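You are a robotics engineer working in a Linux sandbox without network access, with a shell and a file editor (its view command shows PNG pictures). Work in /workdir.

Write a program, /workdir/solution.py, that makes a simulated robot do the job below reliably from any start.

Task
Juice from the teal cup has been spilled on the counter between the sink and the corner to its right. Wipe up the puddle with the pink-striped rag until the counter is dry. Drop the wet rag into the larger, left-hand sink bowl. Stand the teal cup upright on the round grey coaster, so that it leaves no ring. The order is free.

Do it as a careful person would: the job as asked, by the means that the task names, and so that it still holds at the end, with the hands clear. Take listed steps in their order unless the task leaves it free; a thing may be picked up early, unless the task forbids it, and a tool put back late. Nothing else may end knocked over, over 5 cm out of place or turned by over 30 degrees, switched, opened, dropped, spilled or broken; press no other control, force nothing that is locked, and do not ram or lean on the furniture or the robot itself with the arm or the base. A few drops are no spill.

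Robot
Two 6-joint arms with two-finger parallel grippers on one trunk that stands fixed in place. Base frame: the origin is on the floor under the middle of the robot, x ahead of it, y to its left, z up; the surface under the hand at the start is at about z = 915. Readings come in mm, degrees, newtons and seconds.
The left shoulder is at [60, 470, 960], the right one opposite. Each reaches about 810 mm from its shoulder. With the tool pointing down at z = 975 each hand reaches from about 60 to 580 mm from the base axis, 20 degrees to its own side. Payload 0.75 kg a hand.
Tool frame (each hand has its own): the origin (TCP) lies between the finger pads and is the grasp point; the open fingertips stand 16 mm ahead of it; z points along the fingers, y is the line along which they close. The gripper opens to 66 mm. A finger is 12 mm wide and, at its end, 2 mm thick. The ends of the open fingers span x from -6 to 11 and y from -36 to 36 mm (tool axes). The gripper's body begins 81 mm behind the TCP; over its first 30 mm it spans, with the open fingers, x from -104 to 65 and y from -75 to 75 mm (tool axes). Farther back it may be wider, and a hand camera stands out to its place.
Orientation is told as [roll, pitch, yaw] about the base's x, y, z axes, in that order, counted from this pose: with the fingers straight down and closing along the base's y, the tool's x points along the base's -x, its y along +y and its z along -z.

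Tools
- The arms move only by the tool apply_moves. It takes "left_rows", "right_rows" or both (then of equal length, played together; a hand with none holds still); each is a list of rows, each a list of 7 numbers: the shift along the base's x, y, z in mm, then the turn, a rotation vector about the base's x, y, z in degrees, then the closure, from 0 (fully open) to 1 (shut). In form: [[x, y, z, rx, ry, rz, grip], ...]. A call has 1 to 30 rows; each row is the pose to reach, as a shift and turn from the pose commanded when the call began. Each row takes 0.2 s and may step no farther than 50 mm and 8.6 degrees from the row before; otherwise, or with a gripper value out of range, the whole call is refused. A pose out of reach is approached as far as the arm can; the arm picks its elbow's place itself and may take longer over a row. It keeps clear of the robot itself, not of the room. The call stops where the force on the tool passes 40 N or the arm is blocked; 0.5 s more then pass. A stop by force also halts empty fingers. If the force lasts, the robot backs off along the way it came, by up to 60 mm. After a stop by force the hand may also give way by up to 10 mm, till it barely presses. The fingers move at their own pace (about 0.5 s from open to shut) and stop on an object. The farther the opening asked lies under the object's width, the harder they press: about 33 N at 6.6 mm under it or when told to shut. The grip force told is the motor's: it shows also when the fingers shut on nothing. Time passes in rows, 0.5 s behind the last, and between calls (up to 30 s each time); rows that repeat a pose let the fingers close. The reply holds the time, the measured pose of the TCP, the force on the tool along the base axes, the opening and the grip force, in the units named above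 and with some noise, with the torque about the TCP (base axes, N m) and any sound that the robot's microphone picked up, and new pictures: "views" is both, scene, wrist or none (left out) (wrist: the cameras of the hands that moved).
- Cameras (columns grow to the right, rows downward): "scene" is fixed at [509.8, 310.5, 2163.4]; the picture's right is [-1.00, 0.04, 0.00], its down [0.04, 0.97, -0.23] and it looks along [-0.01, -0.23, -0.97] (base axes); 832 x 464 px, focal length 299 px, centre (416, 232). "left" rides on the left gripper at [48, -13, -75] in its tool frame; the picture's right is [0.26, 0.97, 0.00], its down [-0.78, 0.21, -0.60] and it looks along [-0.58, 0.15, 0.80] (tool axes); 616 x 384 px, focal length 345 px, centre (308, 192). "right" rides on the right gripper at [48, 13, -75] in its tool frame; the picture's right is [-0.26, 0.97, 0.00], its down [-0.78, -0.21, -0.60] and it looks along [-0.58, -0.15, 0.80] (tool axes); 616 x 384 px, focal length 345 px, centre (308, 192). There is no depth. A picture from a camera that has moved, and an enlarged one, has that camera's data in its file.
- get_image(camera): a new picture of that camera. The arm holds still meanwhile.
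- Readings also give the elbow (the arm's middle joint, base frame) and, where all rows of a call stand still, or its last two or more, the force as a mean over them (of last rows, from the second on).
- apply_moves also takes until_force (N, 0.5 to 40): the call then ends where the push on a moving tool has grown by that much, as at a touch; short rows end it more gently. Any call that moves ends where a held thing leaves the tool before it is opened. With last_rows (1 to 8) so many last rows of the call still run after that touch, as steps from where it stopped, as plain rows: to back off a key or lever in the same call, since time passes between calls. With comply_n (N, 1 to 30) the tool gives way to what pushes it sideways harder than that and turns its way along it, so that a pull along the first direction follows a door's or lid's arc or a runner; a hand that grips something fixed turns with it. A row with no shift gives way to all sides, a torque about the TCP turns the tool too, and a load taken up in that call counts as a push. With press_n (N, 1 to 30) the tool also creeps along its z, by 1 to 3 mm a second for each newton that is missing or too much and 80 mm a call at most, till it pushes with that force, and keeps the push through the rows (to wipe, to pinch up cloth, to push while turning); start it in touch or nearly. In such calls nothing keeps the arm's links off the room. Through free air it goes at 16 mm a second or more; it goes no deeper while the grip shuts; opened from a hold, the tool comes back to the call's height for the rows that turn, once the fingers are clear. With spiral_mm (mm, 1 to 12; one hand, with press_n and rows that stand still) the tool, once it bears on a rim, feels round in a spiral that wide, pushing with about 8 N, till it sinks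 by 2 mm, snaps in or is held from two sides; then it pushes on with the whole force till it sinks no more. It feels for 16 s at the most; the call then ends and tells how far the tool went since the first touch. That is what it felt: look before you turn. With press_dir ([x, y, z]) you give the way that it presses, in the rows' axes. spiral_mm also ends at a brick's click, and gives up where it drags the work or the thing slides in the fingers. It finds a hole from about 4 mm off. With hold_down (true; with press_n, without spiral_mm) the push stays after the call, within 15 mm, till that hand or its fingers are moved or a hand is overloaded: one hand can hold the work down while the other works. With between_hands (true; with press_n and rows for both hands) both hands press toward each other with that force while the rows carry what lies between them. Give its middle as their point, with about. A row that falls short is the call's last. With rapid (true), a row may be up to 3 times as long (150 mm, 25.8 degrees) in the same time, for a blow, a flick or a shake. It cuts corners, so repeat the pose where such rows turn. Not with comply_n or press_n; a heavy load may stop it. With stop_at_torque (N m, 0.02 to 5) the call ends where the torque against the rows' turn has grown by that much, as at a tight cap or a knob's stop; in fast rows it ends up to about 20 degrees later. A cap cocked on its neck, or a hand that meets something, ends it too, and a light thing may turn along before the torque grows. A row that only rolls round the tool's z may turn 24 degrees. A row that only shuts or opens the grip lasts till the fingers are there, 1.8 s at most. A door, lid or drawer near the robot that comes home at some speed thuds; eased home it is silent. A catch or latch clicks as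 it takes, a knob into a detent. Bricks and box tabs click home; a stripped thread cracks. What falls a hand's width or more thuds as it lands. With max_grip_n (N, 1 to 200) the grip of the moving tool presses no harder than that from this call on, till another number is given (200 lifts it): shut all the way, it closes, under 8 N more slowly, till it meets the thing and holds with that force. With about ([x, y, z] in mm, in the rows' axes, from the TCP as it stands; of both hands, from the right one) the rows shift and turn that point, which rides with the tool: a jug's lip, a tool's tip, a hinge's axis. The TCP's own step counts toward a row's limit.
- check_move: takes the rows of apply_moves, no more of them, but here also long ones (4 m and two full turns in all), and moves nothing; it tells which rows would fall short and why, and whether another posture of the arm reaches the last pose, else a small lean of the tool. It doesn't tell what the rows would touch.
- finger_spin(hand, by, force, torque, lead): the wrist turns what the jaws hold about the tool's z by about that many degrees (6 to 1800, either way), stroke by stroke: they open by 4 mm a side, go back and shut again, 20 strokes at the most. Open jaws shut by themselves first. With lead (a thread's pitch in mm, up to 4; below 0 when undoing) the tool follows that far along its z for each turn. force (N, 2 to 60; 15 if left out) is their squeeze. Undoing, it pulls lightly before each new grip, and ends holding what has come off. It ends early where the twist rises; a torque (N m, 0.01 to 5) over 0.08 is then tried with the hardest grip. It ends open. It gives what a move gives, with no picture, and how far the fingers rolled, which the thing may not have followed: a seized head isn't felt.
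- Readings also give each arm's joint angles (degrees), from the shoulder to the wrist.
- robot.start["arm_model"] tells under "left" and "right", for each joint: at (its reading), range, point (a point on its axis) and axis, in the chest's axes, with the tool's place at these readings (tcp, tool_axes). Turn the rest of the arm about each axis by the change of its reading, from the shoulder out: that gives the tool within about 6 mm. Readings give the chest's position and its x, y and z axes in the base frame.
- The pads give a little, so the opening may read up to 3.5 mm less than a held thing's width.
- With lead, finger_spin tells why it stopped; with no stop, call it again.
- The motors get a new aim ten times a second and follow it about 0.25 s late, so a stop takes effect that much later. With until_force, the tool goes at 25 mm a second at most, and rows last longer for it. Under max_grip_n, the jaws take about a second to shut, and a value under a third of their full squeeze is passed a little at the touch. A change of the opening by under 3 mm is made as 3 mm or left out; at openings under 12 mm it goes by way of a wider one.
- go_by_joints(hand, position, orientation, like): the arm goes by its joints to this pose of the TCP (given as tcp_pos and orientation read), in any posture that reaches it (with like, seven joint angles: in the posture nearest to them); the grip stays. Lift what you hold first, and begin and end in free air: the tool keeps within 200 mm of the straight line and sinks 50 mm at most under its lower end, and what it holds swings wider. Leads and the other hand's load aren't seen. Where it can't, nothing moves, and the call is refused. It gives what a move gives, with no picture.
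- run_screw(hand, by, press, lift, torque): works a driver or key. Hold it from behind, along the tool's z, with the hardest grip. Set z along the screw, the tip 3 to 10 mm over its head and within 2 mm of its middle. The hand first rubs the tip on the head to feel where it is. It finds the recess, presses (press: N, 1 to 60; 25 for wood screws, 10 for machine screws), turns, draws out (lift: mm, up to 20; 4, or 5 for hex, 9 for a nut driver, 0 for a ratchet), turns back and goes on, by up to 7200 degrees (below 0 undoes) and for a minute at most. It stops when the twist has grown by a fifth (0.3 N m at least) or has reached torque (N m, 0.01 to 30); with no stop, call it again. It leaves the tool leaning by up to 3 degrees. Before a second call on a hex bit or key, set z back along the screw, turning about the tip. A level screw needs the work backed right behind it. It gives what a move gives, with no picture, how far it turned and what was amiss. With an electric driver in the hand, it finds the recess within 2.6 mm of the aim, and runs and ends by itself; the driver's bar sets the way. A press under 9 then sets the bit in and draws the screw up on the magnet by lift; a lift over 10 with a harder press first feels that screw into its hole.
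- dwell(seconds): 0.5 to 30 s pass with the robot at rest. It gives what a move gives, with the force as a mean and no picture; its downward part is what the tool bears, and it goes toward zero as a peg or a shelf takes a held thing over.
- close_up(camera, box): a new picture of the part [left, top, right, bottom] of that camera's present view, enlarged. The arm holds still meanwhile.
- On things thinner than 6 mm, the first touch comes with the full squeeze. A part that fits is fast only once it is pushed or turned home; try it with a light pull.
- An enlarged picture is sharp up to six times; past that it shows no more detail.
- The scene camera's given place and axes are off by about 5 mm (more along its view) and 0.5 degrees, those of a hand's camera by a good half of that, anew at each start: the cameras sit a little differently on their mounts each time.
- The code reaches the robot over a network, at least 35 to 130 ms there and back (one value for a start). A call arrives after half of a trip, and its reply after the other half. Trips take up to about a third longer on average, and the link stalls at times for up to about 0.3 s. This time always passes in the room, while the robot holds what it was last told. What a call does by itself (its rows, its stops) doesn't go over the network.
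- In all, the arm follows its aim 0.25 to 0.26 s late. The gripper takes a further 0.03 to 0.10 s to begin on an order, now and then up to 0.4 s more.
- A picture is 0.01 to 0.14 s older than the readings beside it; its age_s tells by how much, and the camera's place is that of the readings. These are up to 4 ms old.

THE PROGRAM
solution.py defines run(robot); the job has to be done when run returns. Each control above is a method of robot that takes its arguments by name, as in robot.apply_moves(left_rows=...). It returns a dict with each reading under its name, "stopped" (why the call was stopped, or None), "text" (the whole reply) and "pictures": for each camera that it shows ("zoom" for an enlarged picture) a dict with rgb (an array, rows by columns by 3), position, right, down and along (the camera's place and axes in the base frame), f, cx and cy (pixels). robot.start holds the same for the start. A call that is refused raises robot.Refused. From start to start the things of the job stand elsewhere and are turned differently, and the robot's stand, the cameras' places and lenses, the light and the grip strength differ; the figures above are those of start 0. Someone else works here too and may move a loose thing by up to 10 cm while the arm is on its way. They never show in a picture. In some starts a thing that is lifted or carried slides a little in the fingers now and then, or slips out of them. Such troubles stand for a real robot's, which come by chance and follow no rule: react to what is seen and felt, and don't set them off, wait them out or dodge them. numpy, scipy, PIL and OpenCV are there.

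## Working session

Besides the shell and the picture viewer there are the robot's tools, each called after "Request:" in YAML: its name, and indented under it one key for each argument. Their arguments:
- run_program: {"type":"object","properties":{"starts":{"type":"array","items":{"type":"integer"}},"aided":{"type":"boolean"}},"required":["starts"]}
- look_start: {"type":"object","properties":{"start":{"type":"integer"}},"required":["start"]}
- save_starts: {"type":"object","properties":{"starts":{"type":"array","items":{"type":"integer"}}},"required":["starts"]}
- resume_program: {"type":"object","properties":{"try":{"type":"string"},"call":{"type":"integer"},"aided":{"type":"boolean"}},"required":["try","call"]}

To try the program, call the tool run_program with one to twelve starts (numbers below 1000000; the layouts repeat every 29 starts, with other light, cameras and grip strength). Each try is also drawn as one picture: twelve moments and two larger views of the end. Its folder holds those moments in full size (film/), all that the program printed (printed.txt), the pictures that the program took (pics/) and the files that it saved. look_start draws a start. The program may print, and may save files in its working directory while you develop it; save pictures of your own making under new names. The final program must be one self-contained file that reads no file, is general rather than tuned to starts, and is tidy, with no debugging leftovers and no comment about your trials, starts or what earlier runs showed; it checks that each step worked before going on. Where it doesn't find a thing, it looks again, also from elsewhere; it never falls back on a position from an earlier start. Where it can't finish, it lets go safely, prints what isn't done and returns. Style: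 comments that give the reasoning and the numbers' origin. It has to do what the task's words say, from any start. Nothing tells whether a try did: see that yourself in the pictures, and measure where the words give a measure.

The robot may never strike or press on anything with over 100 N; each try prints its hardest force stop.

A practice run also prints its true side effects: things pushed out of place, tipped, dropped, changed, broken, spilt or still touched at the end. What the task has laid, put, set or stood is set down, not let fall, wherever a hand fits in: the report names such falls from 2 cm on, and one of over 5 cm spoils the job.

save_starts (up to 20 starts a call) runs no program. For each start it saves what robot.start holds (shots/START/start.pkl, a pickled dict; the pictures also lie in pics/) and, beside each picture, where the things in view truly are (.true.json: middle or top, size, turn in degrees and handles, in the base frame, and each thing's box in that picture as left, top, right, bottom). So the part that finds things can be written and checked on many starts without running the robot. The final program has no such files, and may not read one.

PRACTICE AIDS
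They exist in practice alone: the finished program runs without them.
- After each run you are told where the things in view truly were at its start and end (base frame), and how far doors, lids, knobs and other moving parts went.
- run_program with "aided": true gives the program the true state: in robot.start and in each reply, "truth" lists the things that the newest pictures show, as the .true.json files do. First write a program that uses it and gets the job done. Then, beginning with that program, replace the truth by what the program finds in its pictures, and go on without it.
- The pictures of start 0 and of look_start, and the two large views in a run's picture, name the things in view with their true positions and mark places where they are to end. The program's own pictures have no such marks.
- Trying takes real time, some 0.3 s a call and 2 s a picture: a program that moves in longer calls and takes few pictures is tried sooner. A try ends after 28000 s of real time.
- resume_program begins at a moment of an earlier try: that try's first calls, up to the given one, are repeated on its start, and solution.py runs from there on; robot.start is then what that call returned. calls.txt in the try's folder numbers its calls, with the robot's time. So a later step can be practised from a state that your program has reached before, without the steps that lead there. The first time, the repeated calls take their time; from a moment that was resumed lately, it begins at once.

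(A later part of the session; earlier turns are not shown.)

View /workdir/runs/023_start505/film.png

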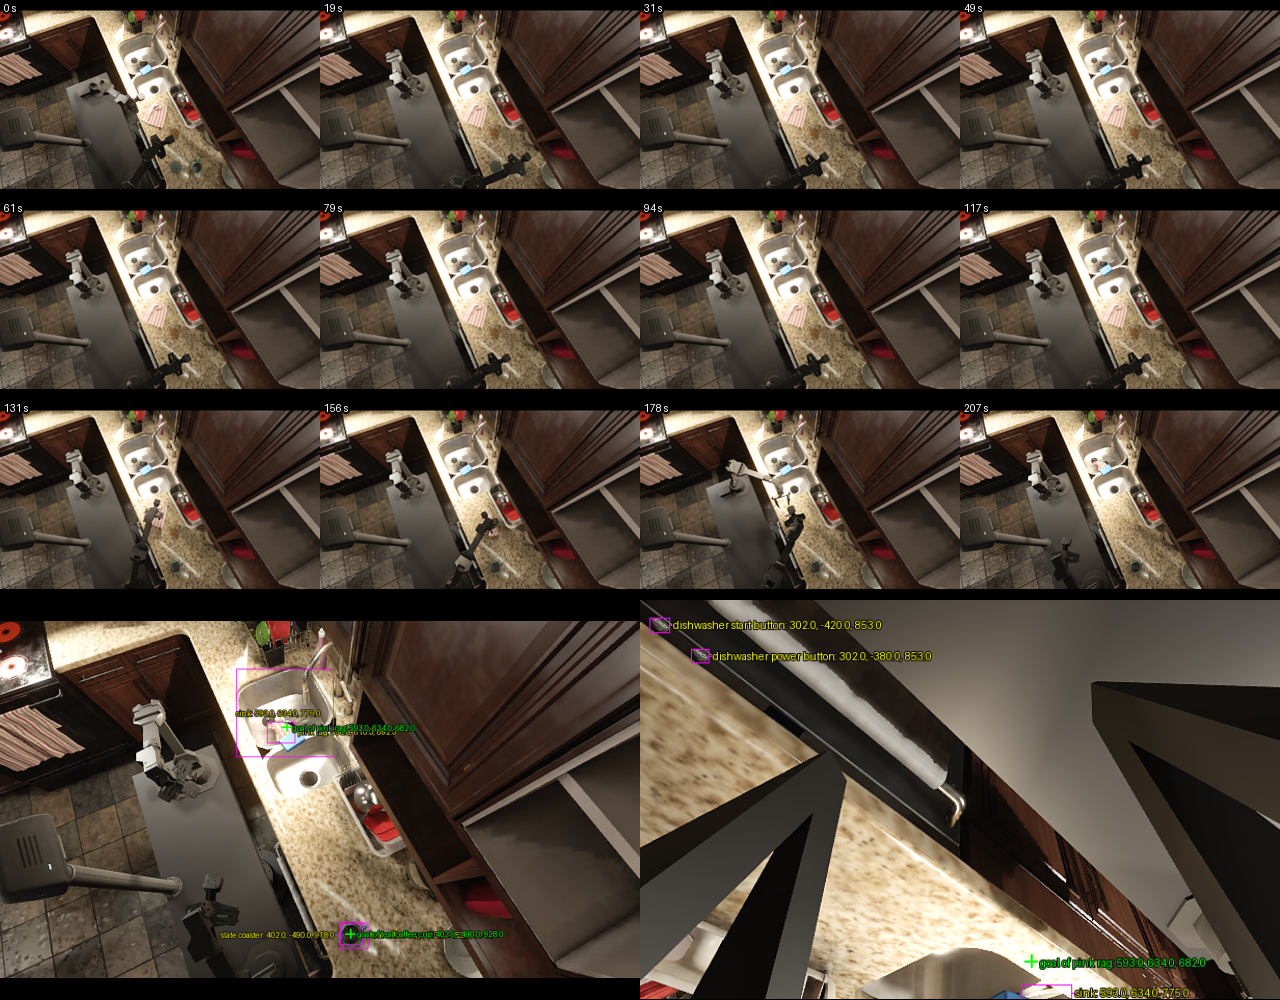

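Request:
run_program:
  starts: [512,513,514,515,516,517,518,519,520,521,522,523]
  aided: false

```text
start 512: the program ran to its end; ended at 134 s after 78 calls; force stops 0; side effects: none; picture: runs/024_start512/film.png
truly, at the start (base frame, mm): pink rag middle [389.0, -41.0, 922.0], its own corners [[426.0, 74.0, 920.0], [513.0, -20.0, 918.0], [391.0, -176.0, 919.0], [257.0, -31.0, 919.0]], 86% lying open; sink middle [543.0, 634.0, 775.0], turned -90.0 degrees; teal coffee cup middle [476.0, -560.0, 958.0], turned 89.0 degrees; slate coaster middle [332.0, -504.0, 918.0], turned -2.0 degrees; dessert spoon middle [598.0, 66.0, 1008.0], turned 92.0 degrees; dessert spoon middle [613.0, 66.0, 1008.0], turned 93.0 degrees; blender jug middle [706.0, -432.0, 1030.0], turned -98.0 degrees; frosted food box middle [660.0, -228.0, 1005.0], turned -90.0 degrees; dessert spoon middle [627.0, 66.0, 1008.0], turned 93.0 degrees; blender beater middle [710.0, -405.0, 951.0], turned to 0.0 degrees (shut 0.0, open 360.0); dessert spoon middle [641.0, 66.0, 1008.0], turned 94.0 degrees; long red box lid middle [660.0, -184.0, 1005.0], turned -90.0 degrees; red beaker middle [636.0, -51.0, 968.0], turned -92.0 degrees; red box lid middle [655.0, -160.0, 991.0], turned -90.0 degrees; small steel bowl middle [672.0, -58.0, 1039.0], turned -67.0 degrees; red pillar candle middle [665.0, -505.0, 1460.0], turned -90.0 degrees
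truly, at the end (base frame, mm): pink rag middle [509.0, 618.0, 693.0], its own corners [[416.0, 656.0, 684.0], [455.0, 651.0, 682.0], [509.0, 586.0, 682.0], [449.0, 593.0, 681.0]], 41% lying open; sink middle [543.0, 634.0, 775.0], turned -90.0 degrees; teal coffee cup middle [333.0, -483.0, 964.0], turned 86.0 degrees; slate coaster middle [332.0, -504.0, 918.0], turned -2.0 degrees; dishwasher power button middle [252.0, -380.0, 853.0], slid to -0.0 (shut 0.0, open 3.0); dishwasher start button middle [252.0, -420.0, 853.0], slid to -0.0 (shut 0.0, open 3.0)
truly, parts that move: blender beater turns from 0 (shut) to 360 (open) degrees: 0 at the start, 0 to 0 on the way, 0 at the end; swivel spout turns from -49 (shut) to 21 (open) degrees: 0 at the start, 0 to 0 on the way, 0 at the end; dishwasher power button slides from 0 (shut) to 3 (open) mm: -0 at the start, -0 to -0 on the way, -0 at the end; dishwasher start button slides from 0 (shut) to 3 (open) mm: -0 at the start, -0 to -0 on the way, -0 at the end

start 513: the program ran to its end; ended at 154 s after 99 calls; force stops 0; side effects: none; picture: runs/024_start513/film.png
truly, at the start (base frame, mm): pink rag middle [389.0, -41.0, 922.0], its own corners [[426.0, 74.0, 920.0], [513.0, -20.0, 918.0], [391.0, -176.0, 919.0], [257.0, -31.0, 919.0]], 86% lying open; sink middle [543.0, 634.0, 775.0], turned -90.0 degrees; teal coffee cup middle [508.0, -482.0, 958.0], turned -92.0 degrees; slate coaster middle [343.0, -395.0, 918.0], turned 100.0 degrees; dessert spoon middle [598.0, 66.0, 1008.0], turned 92.0 degrees; dessert spoon middle [613.0, 66.0, 1008.0], turned 93.0 degrees; dessert spoon middle [627.0, 66.0, 1008.0], turned 93.0 degrees; dessert spoon middle [641.0, 66.0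, 1008.0], turned 94.0 degrees; frosted food box middle [660.0, -228.0, 1005.0], turned -90.0 degrees; long red box lid middle [660.0, -184.0, 1005.0], turned -90.0 degrees; red box lid middle [655.0, -160.0, 991.0], turned -90.0 degrees; red beaker middle [636.0, -51.0, 968.0], turned -92.0 degrees; small steel bowl middle [672.0, -58.0, 1039.0], turned -67.0 degrees; blender jug middle [706.0, -432.0, 1030.0], turned -98.0 degrees
truly, at the end (base frame, mm): pink rag middle [480.0, 585.0, 692.0], its own corners [[388.0, 527.0, 689.0], [434.0, 684.0, 687.0], [512.0, 639.0, 682.0], [455.0, 605.0, 682.0]], 49% lying open; sink middle [543.0, 634.0, 775.0], turned -90.0 degrees; teal coffee cup middle [338.0, -409.0, 964.0], turned -99.0 degrees; slate coaster middle [343.0, -395.0, 918.0], turned 100.0 degrees
truly, parts that move: blender beater turns from 0 (shut) to 360 (open) degrees: 0 at the start, 0 to 0 on the way, 0 at the end; swivel spout turns from -49 (shut) to 21 (open) degrees: 0 at the start, 0 to 0 on the way, 0 at the end
Once more: the cup has slipped in the fingers.

start 514: the program ran to its end; ended at 124 s after 77 calls; force stops 0; side effects: none; picture: runs/024_start514/film.png
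truly, at the start (base frame, mm): pink rag middle [389.0, -41.0, 922.0], its own corners [[426.0, 74.0, 920.0], [513.0, -19.0, 918.0], [392.0, -176.0, 919.0], [257.0, -30.0, 919.0]], 86% lying open; sink middle [543.0, 634.0, 775.0], turned -90.0 degrees; teal coffee cup middle [460.0, -439.0, 958.0], turned -51.0 degrees; slate coaster middle [288.0, -560.0, 918.0], turned -158.0 degrees; blue sponge middle [500.0, 413.0, 889.0]; frosted food box middle [660.0, -228.0, 1005.0], turned -90.0 degrees; long red box lid middle [660.0, -184.0, 1005.0], turned -90.0 degrees; red box lid middle [655.0, -160.0, 991.0], turned -90.0 degrees; swivel spout middle [746.0, 512.0, 1137.0], turned to 0.0 degrees (shut -49.0, open 21.0); red beaker middle [636.0, -51.0, 968.0], turned -92.0 degrees; small steel bowl middle [672.0, -58.0, 1039.0], turned -67.0 degrees; white dish rack middle [700.0, -100.0, 978.0], turned -90.0 degrees; blender jug middle [706.0, -432.0, 1030.0], turned -98.0 degrees; dessert spoon middle [598.0, 66.0, 1008.0], turned 92.0 degrees; blender beater middle [710.0, -405.0, 951.0], turned to 0.0 degrees (shut 0.0, open 360.0); dessert spoon middle [612.0, 66.0, 1008.0], turned 93.0 degrees
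truly, at the end (base frame, mm): pink rag middle [487.0, 609.0, 692.0], its own corners [[403.0, 668.0, 685.0], [464.0, 670.0, 681.0], [445.0, 610.0, 682.0], [432.0, 578.0, 682.0]], 41% lying open; sink middle [543.0, 634.0, 775.0], turned -90.0 degrees; teal coffee cup middle [291.0, -572.0, 964.0], turned -54.0 degrees; slate coaster middle [288.0, -560.0, 918.0], turned -158.0 degrees; dishwasher power button middle [253.0, -380.0, 853.0], slid to -0.0 (shut 0.0, open 3.0)
truly, parts that move: swivel spout turns from -49 (shut) to 21 (open) degrees: 0 at the start, 0 to 0 on the way, 0 at the end; blender beater turns from 0 (shut) to 360 (open) degrees: 0 at the start, 0 to 0 on the way, 0 at the end; dishwasher power button slides from 0 (shut) to 3 (open) mm: -0 at the start, -0 to -0 on the way, -0 at the end

start 515: the program ran to its end; ended at 135 s after 81 calls; force stops 0; side effects: none; picture: runs/024_start515/film.png
truly, at the start (base frame, mm): pink rag middle [439.0, -41.0, 922.0], its own corners [[476.0, 74.0, 920.0], [563.0, -19.0, 918.0], [442.0, -176.0, 919.0], [307.0, -30.0, 919.0]], 86% lying open; sink middle [593.0, 634.0, 775.0], turned -90.0 degrees; teal coffee cup middle [510.0, -527.0, 958.0], turned 74.0 degrees; slate coaster middle [383.0, -485.0, 918.0], turned 12.0 degrees; dessert spoon middle [648.0, 66.0, 1008.0], turned 92.0 degrees; dessert spoon middle [662.0, 66.0, 1008.0], turned 93.0 degrees; clean sign magnet middle [303.0, -55.0, 725.0], turned -90.0 degrees; dessert spoon middle [677.0, 66.0, 1008.0], turned 93.0 degrees; dessert spoon middle [691.0, 66.0, 1008.0], turned 94.0 degrees; red beaker middle [686.0, -51.0, 968.0], turned -92.0 degrees; long red box lid middle [710.0, -184.0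, 1005.0], turned -90.0 degrees; red box lid middle [705.0, -160.0, 991.0], turned -90.0 degrees; frosted food box middle [710.0, -228.0, 1005.0], turned -90.0 degrees; small steel bowl middle [722.0, -58.0, 1039.0], turned -67.0 degrees
truly, at the end (base frame, mm): pink rag middle [560.0, 601.0, 695.0], its own corners [[491.0, 592.0, 683.0], [506.0, 545.0, 689.0], [509.0, 636.0, 682.0], [495.0, 625.0, 686.0]], 31% lying open; sink middle [593.0, 634.0, 775.0], turned -90.0 degrees; teal coffee cup middle [386.0, -466.0, 964.0], turned 76.0 degrees; slate coaster middle [383.0, -485.0, 918.0], turned 12.0 degrees; dishwasher power button middle [303.0, -380.0, 853.0], slid to -0.0 (shut 0.0, open 3.0); dishwasher start button middle [303.0, -420.0, 853.0], slid to -0.0 (shut 0.0, open 3.0)
truly, parts that move: blender beater turns from 0 (shut) to 360 (open) degrees: 0 at the start, 0 to 0 on the way, 0 at the end; swivel spout turns from -49 (shut) to 21 (open) degrees: 0 at the start, 0 to 0 on the way, 0 at the end; dishwasher power button slides from 0 (shut) to 3 (open) mm: -0 at the start, -0 to -0 on the way, -0 at the end; dishwasher start button slides from 0 (shut) to 3 (open) mm: -0 at the start, -0 to -0 on the way, -0 at the end

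start 516: the program ran to its end; ended at 172 s after 110 calls; force stops 0; side effects: none; picture: runs/024_start516/film.png
truly, at the start (base frame, mm): pink rag middle [389.0, -41.0, 922.0], its own corners [[426.0, 74.0, 920.0], [513.0, -19.0, 918.0], [392.0, -176.0, 919.0], [257.0, -30.0, 919.0]], 86% lying open; sink middle [543.0, 634.0, 775.0], turned -90.0 degrees; teal coffee cup middle [473.0, -373.0, 958.0], turned 173.0 degrees; slate coaster middle [345.0, -570.0, 918.0], turned -36.0 degrees; dessert spoon middle [598.0, 66.0, 1008.0], turned 92.0 degrees; dessert spoon middle [612.0, 66.0, 1008.0], turned 93.0 degrees; frosted food box middle [660.0, -228.0, 1005.0], turned -90.0 degrees; long red box lid middle [660.0, -184.0, 1005.0], turned -90.0 degrees; red box lid middle [655.0, -160.0, 991.0], turned -90.0 degrees; dessert spoon middle [627.0, 66.0, 1008.0], turned 93.0 degrees; dessert spoon middle [641.0, 66.0, 1008.0], turned 94.0 degrees; red beaker middle [636.0, -51.0, 968.0], turned -92.0 degrees; small steel bowl middle [672.0, -58.0, 1039.0], turned -67.0 degrees; white dish rack middle [700.0, -100.0, 978.0], turned -90.0 degrees; blender jug middle [706.0, -432.0, 1030.0], turned -98.0 degrees; blender beater middle [710.0, -405.0, 951.0], turned to 0.0 degrees (shut 0.0, open 360.0)
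truly, at the end (base frame, mm): pink rag middle [509.0, 612.0, 696.0], its own corners [[432.0, 588.0, 683.0], [475.0, 552.0, 710.0], [453.0, 641.0, 682.0], [442.0, 626.0, 690.0]], 30% lying open; sink middle [543.0, 634.0, 775.0], turned -90.0 degrees; teal coffee cup middle [332.0, -562.0, 964.0], turned 167.0 degrees; slate coaster middle [345.0, -570.0, 918.0], turned -36.0 degrees; dishwasher power button middle [253.0, -380.0, 853.0], slid to -0.0 (shut 0.0, open 3.0)
truly, parts that move: blender beater turns from 0 (shut) to 360 (open) degrees: 0 at the start, 0 to 0 on the way, 0 at the end; swivel spout turns from -49 (shut) to 21 (open) degrees: 0 at the start, 0 to 0 on the way, 0 at the end; dishwasher power button slides from 0 (shut) to 3 (open) mm: -0 at the start, -0 to -0 on the way, -0 at the end

start 517: the program ran to its end; ended at 145 s after 93 calls; force stops 0; side effects: none; picture: runs/024_start517/film.png
truly, at the start (base frame, mm): pink rag middle [389.0, -41.0, 922.0], its own corners [[426.0, 74.0, 920.0], [513.0, -19.0, 918.0], [392.0, -176.0, 919.0], [257.0, -30.0, 919.0]], 86% lying open; sink middle [543.0, 634.0, 775.0], turned -90.0 degrees; teal coffee cup middle [519.0, -385.0, 958.0], turned -82.0 degrees; slate coaster middle [394.0, -383.0, 918.0], turned -18.0 degrees; dessert spoon middle [598.0, 66.0, 1008.0], turned 92.0 degrees; dessert spoon middle [612.0, 66.0, 1008.0], turned 93.0 degrees; dessert spoon middle [627.0, 66.0, 1008.0], turned 93.0 degrees; dessert spoon middle [641.0, 66.0, 1008.0], turned 94.0 degrees; red box lid middle [655.0, -160.0, 991.0], turned -90.0 degrees; long red box lid middle [660.0, -184.0, 1005.0], turned -90.0 degrees; red beaker middle [636.0, -51.0, 968.0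], turned -92.0 degrees; frosted food box middle [660.0, -228.0, 1005.0], turned -90.0 degrees; small steel bowl middle [672.0, -58.0, 1039.0], turned -67.0 degrees; white dish rack middle [700.0, -100.0, 978.0], turned -90.0 degrees
truly, at the end (base frame, mm): pink rag middle [501.0, 618.0, 695.0], its own corners [[428.0, 681.0, 685.0], [451.0, 664.0, 683.0], [471.0, 603.0, 682.0], [453.0, 602.0, 682.0]], 35% lying open; sink middle [543.0, 634.0, 775.0], turned -90.0 degrees; teal coffee cup middle [390.0, -400.0, 964.0], turned -91.0 degrees; slate coaster middle [394.0, -383.0, 918.0], turned -18.0 degrees; dishwasher power button middle [253.0, -380.0, 853.0], slid to -0.0 (shut 0.0, open 3.0); dishwasher start button middle [253.0, -420.0, 853.0], slid to -0.0 (shut 0.0, open 3.0)
truly, parts that move: blender beater turns from 0 (shut) to 360 (open) degrees: 0 at the start, 0 to 0 on the way, 0 at the end; swivel spout turns from -49 (shut) to 21 (open) degrees: 0 at the start, 0 to 0 on the way, 0 at the end; dishwasher power button slides from 0 (shut) to 3 (open) mm: -0 at the start, -0 to -0 on the way, -0 at the end; dishwasher start button slides from 0 (shut) to 3 (open) mm: -0 at the start, -0 to -0 on the way, -0 at the end

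start 518: the program ran to its end; ended at 138 s after 86 calls; force stops 0; side effects: none; picture: runs/024_start518/film.png
truly, at the start (base frame, mm): pink rag middle [389.0, -41.0, 922.0], its own corners [[426.0, 74.0, 920.0], [513.0, -19.0, 918.0], [392.0, -176.0, 919.0], [257.0, -30.0, 919.0]], 86% lying open; sink middle [543.0, 634.0, 775.0], turned -90.0 degrees; teal coffee cup middle [471.0, -409.0, 958.0], turned 70.0 degrees; slate coaster middle [279.0, -388.0, 918.0], turned -98.0 degrees; dessert spoon middle [598.0, 66.0, 1008.0], turned 92.0 degrees; dessert spoon middle [612.0, 66.0, 1008.0], turned 93.0 degrees; dessert spoon middle [627.0, 66.0, 1008.0], turned 93.0 degrees; dessert spoon middle [641.0, 66.0, 1008.0], turned 94.0 degrees; red beaker middle [636.0, -51.0, 968.0], turned -92.0 degrees; long red box lid middle [660.0, -184.0, 1005.0], turned -90.0 degrees; frosted food box middle [660.0, -228.0, 1005.0], turned -90.0 degrees; red box lid middle [655.0, -160.0, 991.0], turned -90.0 degrees; small steel bowl middle [672.0, -58.0, 1039.0], turned -67.0 degrees
truly, at the end (base frame, mm): pink rag middle [511.0, 620.0, 694.0], its own corners [[431.0, 629.0, 687.0], [447.0, 612.0, 683.0], [463.0, 587.0, 682.0], [464.0, 554.0, 682.0]], 38% lying open; sink middle [543.0, 634.0, 775.0], turned -90.0 degrees; teal coffee cup middle [283.0, -375.0, 964.0], turned 73.0 degrees; slate coaster middle [279.0, -388.0, 918.0], turned -98.0 degrees; dishwasher power button middle [253.0, -380.0, 853.0], slid to -0.0 (shut 0.0, open 3.0); dishwasher start button middle [253.0, -420.0, 853.0], slid to -0.0 (shut 0.0, open 3.0)
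truly, parts that move: blender beater turns from 0 (shut) to 360 (open) degrees: 0 at the start, 0 to 0 on the way, 0 at the end; swivel spout turns from -49 (shut) to 21 (open) degrees: 0 at the start, 0 to 0 on the way, 0 at the end; dishwasher power button slides from 0 (shut) to 3 (open) mm: -0 at the start, -0 to -0 on the way, -0 at the end; dishwasher start button slides from 0 (shut) to 3 (open) mm: -0 at the start, -0 to -0 on the way, -0 at the end

start 519: the program ran to its end; ended at 130 s after 79 calls; force stops 0; side effects: none; picture: runs/024_start519/film.png
truly, at the start (base frame, mm): pink rag middle [389.0, -41.0, 922.0], its own corners [[426.0, 74.0, 920.0], [513.0, -20.0, 918.0], [391.0, -176.0, 919.0], [257.0, -31.0, 919.0]], 86% lying open; sink middle [543.0, 634.0, 775.0], turned -90.0 degrees; teal coffee cup middle [446.0, -513.0, 958.0], turned 165.0 degrees; slate coaster middle [285.0, -324.0, 918.0], turned 151.0 degrees; dessert spoon middle [598.0, 66.0, 1008.0], turned 92.0 degrees; dessert spoon middle [613.0, 66.0, 1008.0], turned 93.0 degrees; dessert spoon middle [627.0, 66.0, 1008.0], turned 93.0 degrees; dessert spoon middle [641.0, 66.0, 1008.0], turned 94.0 degrees; long red box lid middle [660.0, -184.0, 1005.0], turned -90.0 degrees; red box lid middle [655.0, -160.0, 991.0], turned -90.0 degrees; frosted food box middle [660.0, -228.0, 1005.0], turned -90.0 degrees; red beaker middle [636.0, -51.0, 968.0], turned -92.0 degrees; small steel bowl middle [672.0, -58.0, 1039.0], turned -67.0 degrees; white dish rack middle [700.0, -100.0, 978.0], turned -90.0 degrees; tea towel middle [210.0, -254.0, 667.0], its own corners [[197.0, -66.0, 495.0], [203.0, -423.0, 489.0], [227.0, -439.0, 543.0], [223.0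, -81.0, 536.0]], 6% lying open
truly, at the end (base frame, mm): pink rag middle [480.0, 605.0, 696.0], its own corners [[417.0, 562.0, 682.0], [423.0, 540.0, 685.0], [470.0, 630.0, 681.0], [432.0, 631.0, 682.0]], 32% lying open; sink middle [543.0, 634.0, 775.0], turned -90.0 degrees; teal coffee cup middle [269.0, -320.0, 964.0], turned 162.0 degrees; slate coaster middle [285.0, -324.0, 918.0], turned 151.0 degrees; dishwasher power button middle [252.0, -380.0, 853.0], slid to -0.0 (shut 0.0, open 3.0); dishwasher start button middle [252.0, -420.0, 853.0], slid to -0.0 (shut 0.0, open 3.0)
truly, parts that move: blender beater turns from 0 (shut) to 360 (open) degrees: 0 at the start, 0 to 0 on the way, 0 at the end; swivel spout turns from -49 (shut) to 21 (open) degrees: 0 at the start, 0 to 0 on the way, 0 at the end; dishwasher power button slides from 0 (shut) to 3 (open) mm: -0 at the start, -0 to -0 on the way, -0 at the end; dishwasher start button slides from 0 (shut) to 3 (open) mm: -0 at the start, -0 to -0 on the way, -0 at the end

start 520: the program ran to its end; ended at 122 s after 78 calls; force stops 0; side effects: none; picture: runs/024_start520/film.png
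truly, at the start (base frame, mm): pink rag middle [389.0, -41.0, 922.0], its own corners [[426.0, 74.0, 920.0], [513.0, -19.0, 918.0], [392.0, -176.0, 919.0], [257.0, -30.0, 919.0]], 86% lying open; sink middle [543.0, 634.0, 775.0], turned -90.0 degrees; teal coffee cup middle [508.0, -523.0, 958.0], turned -95.0 degrees; slate coaster middle [369.0, -565.0, 918.0], turned -177.0 degrees; blue sponge middle [500.0, 413.0, 889.0]; swivel spout middle [746.0, 512.0, 1137.0], turned to 0.0 degrees (shut -49.0, open 21.0); long red box lid middle [660.0, -184.0, 1005.0], turned -90.0 degrees; frosted food box middle [660.0, -228.0, 1005.0], turned -90.0 degrees; red box lid middle [655.0, -160.0, 991.0], turned -90.0 degrees; red beaker middle [636.0, -51.0, 968.0], turned -92.0 degrees; small steel bowl middle [672.0, -58.0, 1039.0], turned -67.0 degrees; tap lever middle [815.0, 429.0, 1005.0], turned to 0.0 degrees (shut 0.0, open 48.0)
truly, at the end (base frame, mm): pink rag middle [480.0, 629.0, 696.0], its own corners [[412.0, 554.0, 688.0], [409.0, 655.0, 682.0], [453.0, 644.0, 683.0], [444.0, 612.0, 682.0]], 37% lying open; sink middle [543.0, 634.0, 775.0], turned -90.0 degrees; teal coffee cup middle [365.0, -582.0, 964.0], turned -97.0 degrees; slate coaster middle [369.0, -565.0, 918.0], turned -177.0 degrees; dishwasher power button middle [253.0, -380.0, 853.0], slid to -0.0 (shut 0.0, open 3.0)
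truly, parts that move: swivel spout turns from -49 (shut) to 21 (open) degrees: 0 at the start, 0 to 0 on the way, 0 at the end; tap lever turns from 0 (shut) to 48 (open) degrees: 0 at the start, 0 to 0 on the way, 0 at the end; blender beater turns from 0 (shut) to 360 (open) degrees: 0 at the start, 0 to 0 on the way, 0 at the end; dishwasher power button slides from 0 (shut) to 3 (open) mm: -0 at the start, -0 to -0 on the way, -0 at the end

start 521: the program ran to its end; ended at 156 s after 106 calls; force stops 0; side effects: none; picture: runs/024_start521/film.png
truly, at the start (base frame, mm): pink rag middle [389.0, -41.0, 922.0], its own corners [[426.0, 74.0, 920.0], [513.0, -19.0, 918.0], [392.0, -176.0, 919.0], [257.0, -30.0, 919.0]], 86% lying open; sink middle [543.0, 634.0, 775.0], turned -90.0 degrees; teal coffee cup middle [445.0, -589.0, 958.0], turned -145.0 degrees; slate coaster middle [348.0, -418.0, 918.0], turned 102.0 degrees; blue sponge middle [500.0, 413.0, 889.0]; long red box lid middle [660.0, -184.0, 1005.0], turned -90.0 degrees; frosted food box middle [660.0, -228.0, 1005.0], turned -90.0 degrees; red box lid middle [655.0, -160.0, 991.0], turned -90.0 degrees; red beaker middle [636.0, -51.0, 968.0], turned -92.0 degrees; small steel bowl middle [672.0, -58.0, 1039.0], turned -67.0 degrees; dessert spoon middle [598.0, 66.0, 1008.0], turned 92.0 degrees; dessert spoon middle [612.0, 66.0, 1008.0], turned 93.0 degrees; swivel spout middle [746.0, 512.0, 1137.0], turned to 0.0 degrees (shut -49.0, open 21.0)
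truly, at the end (base frame, mm): pink rag middle [503.0, 598.0, 697.0], its own corners [[417.0, 637.0, 683.0], [451.0, 606.0, 682.0], [482.0, 596.0, 681.0], [442.0, 584.0, 682.0]], 33% lying open; sink middle [543.0, 634.0, 775.0], turned -90.0 degrees; teal coffee cup middle [333.0, -427.0, 964.0], turned -142.0 degrees; slate coaster middle [348.0, -421.0, 918.0], turned 101.0 degrees; dishwasher power button middle [253.0, -380.0, 853.0], slid to -0.0 (shut 0.0, open 3.0)
truly, parts that move: swivel spout turns from -49 (shut) to 21 (open) degrees: 0 at the start, 0 to 0 on the way, 0 at the end; blender beater turns from 0 (shut) to 360 (open) degrees: 0 at the start, 0 to 0 on the way, 0 at the end; dishwasher power button slides from 0 (shut) to 3 (open) mm: -0 at the start, -0 to -0 on the way, -0 at the end

start 522: the program ran to its end; ended at 127 s after 77 calls; force stops 0; side effects: none; picture: runs/024_start522/film.png
truly, at the start (base frame, mm): pink rag middle [489.0, -141.0, 922.0], its own corners [[526.0, -26.0, 920.0], [613.0, -120.0, 918.0], [491.0, -276.0, 919.0], [357.0, -131.0, 919.0]], 86% lying open; sink middle [643.0, 534.0, 775.0], turned -90.0 degrees; teal coffee cup middle [592.0, -565.0, 958.0], turned 179.0 degrees; slate coaster middle [384.0, -520.0, 918.0], turned -56.0 degrees; blue sponge middle [600.0, 313.0, 889.0]; fork middle [688.0, 748.0, 1026.0], turned -90.0 degrees; fork middle [703.0, 748.0, 1025.0], turned -90.0 degrees; fork middle [673.0, 777.0, 1024.0], turned 90.0 degrees; clean sign magnet middle [353.0, -155.0, 725.0], turned -90.0 degrees; tea towel middle [310.0, -354.0, 667.0], its own corners [[297.0, -166.0, 495.0], [303.0, -523.0, 489.0], [327.0, -539.0, 543.0], [323.0, -181.0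, 536.0]], 6% lying open
truly, at the end (base frame, mm): pink rag middle [580.0, 526.0, 699.0], its own corners [[491.0, 542.0, 682.0], [535.0, 570.0, 682.0], [546.0, 525.0, 682.0], [552.0, 520.0, 682.0]], 30% lying open; sink middle [643.0, 534.0, 775.0], turned -90.0 degrees; teal coffee cup middle [365.0, -518.0, 964.0], turned 176.0 degrees; slate coaster middle [384.0, -520.0, 918.0], turned -56.0 degrees
truly, parts that move: blender beater turns from 0 (shut) to 360 (open) degrees: 0 at the start, 0 to 0 on the way, 0 at the end; swivel spout turns from -49 (shut) to 21 (open) degrees: 0 at the start, 0 to 0 on the way, 0 at the end

start 523: the program ran to its end; ended at 126 s after 80 calls; force stops 0; side effects: none; picture: runs/024_start523/film.png
truly, at the start (base frame, mm): pink rag middle [439.0, -91.0, 922.0], its own corners [[476.0, 24.0, 920.0], [563.0, -70.0, 918.0], [441.0, -226.0, 919.0], [307.0, -81.0, 919.0]], 86% lying open; sink middle [593.0, 584.0, 775.0], turned -90.0 degrees; teal coffee cup middle [471.0, -442.0, 958.0], turned -169.0 degrees; slate coaster middle [419.0, -622.0, 918.0], turned -104.0 degrees; clean sign magnet middle [303.0, -105.0, 725.0], turned -90.0 degrees; long red box lid middle [710.0, -234.0, 1005.0], turned -90.0 degrees; frosted food box middle [710.0, -278.0, 1005.0], turned -90.0 degrees; red box lid middle [705.0, -210.0, 991.0], turned -90.0 degrees; red beaker middle [686.0, -101.0, 968.0], turned -92.0 degrees; small steel bowl middle [722.0, -108.0, 1039.0], turned -67.0 degrees
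truly, at the end (base frame, mm): pink rag middle [527.0, 565.0, 691.0], its own corners [[449.0, 603.0, 690.0], [456.0, 515.0, 689.0], [544.0, 655.0, 694.0], [487.0, 617.0, 682.0]], 39% lying open; sink middle [593.0, 584.0, 775.0], turned -90.0 degrees; teal coffee cup middle [403.0, -622.0, 964.0], turned -178.0 degrees; slate coaster middle [419.0, -622.0, 918.0], turned -104.0 degrees; dishwasher power button middle [302.0, -430.0, 853.0], slid to -0.0 (shut 0.0, open 3.0)
truly, parts that move: blender beater turns from 0 (shut) to 360 (open) degrees: 0 at the start, 0 to 0 on the way, 0 at the end; counter soap pump slides from 0 (shut) to 13 (open) mm: -0 at the start, -0 to -0 on the way, -0 at the end; swivel spout turns from -49 (shut) to 21 (open) degrees: 0 at the start, 0 to 0 on the way, 0 at the end; dishwasher power button slides from 0 (shut) to 3 (open) mm: -0 at the start, -0 to -0 on the way, -0 at the end
```

```bash
cd /workdir && python - <<'EOF'
import numpy as np
R={512:((333,-483),86,(332,-504)),513:((338,-409),-99,(343,-395)),514:((291,-572),-54,(288,-560)),515:((386,-466),76,(383,-485)),516:((332,-562),167,(345,-570)),517:((390,-400),-91,(394,-383)),518:((283,-375),73,(279,-388)),519:((269,-320),162,(285,-324)),520:((365,-582),-97,(369,-565)),521:((333,-427),-142,(348,-421)),522:((365,-518),176,(384,-520)),523:((403,-622),-178,(419,-622))}
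for s,(c,y,k) in R.items():
    h=np.array([np.cos(np.radians(y)),np.sin(np.radians(y))])
    print(s,[round(float(np.linalg.norm(np.array(c)-d*h-k)),1) for d in (16,17,18)])
EOF
cat runs/02[34]_*/printed.txt; python dev/endpic.py 024
```

```text
512 [5.0, 4.0, 3.1]
513 [3.1, 3.6, 4.4]
514 [6.5, 7.2, 8.0]
515 [3.6, 2.7, 2.0]
516 [5.1, 5.5, 6.0]
517 [3.9, 3.7, 3.8]
518 [2.4, 3.4, 4.4]
519 [1.2, 1.3, 1.9]
520 [2.3, 1.9, 2.0]
521 [4.5, 4.7, 5.1]
522 [3.2, 2.2, 1.3]
523 [0.6, 1.2, 2.1]
Once more: the cup has slipped in the fingers.
Once more: the cup has slipped in the fingers.
Once more: the cup has slipped in the fingers.
```

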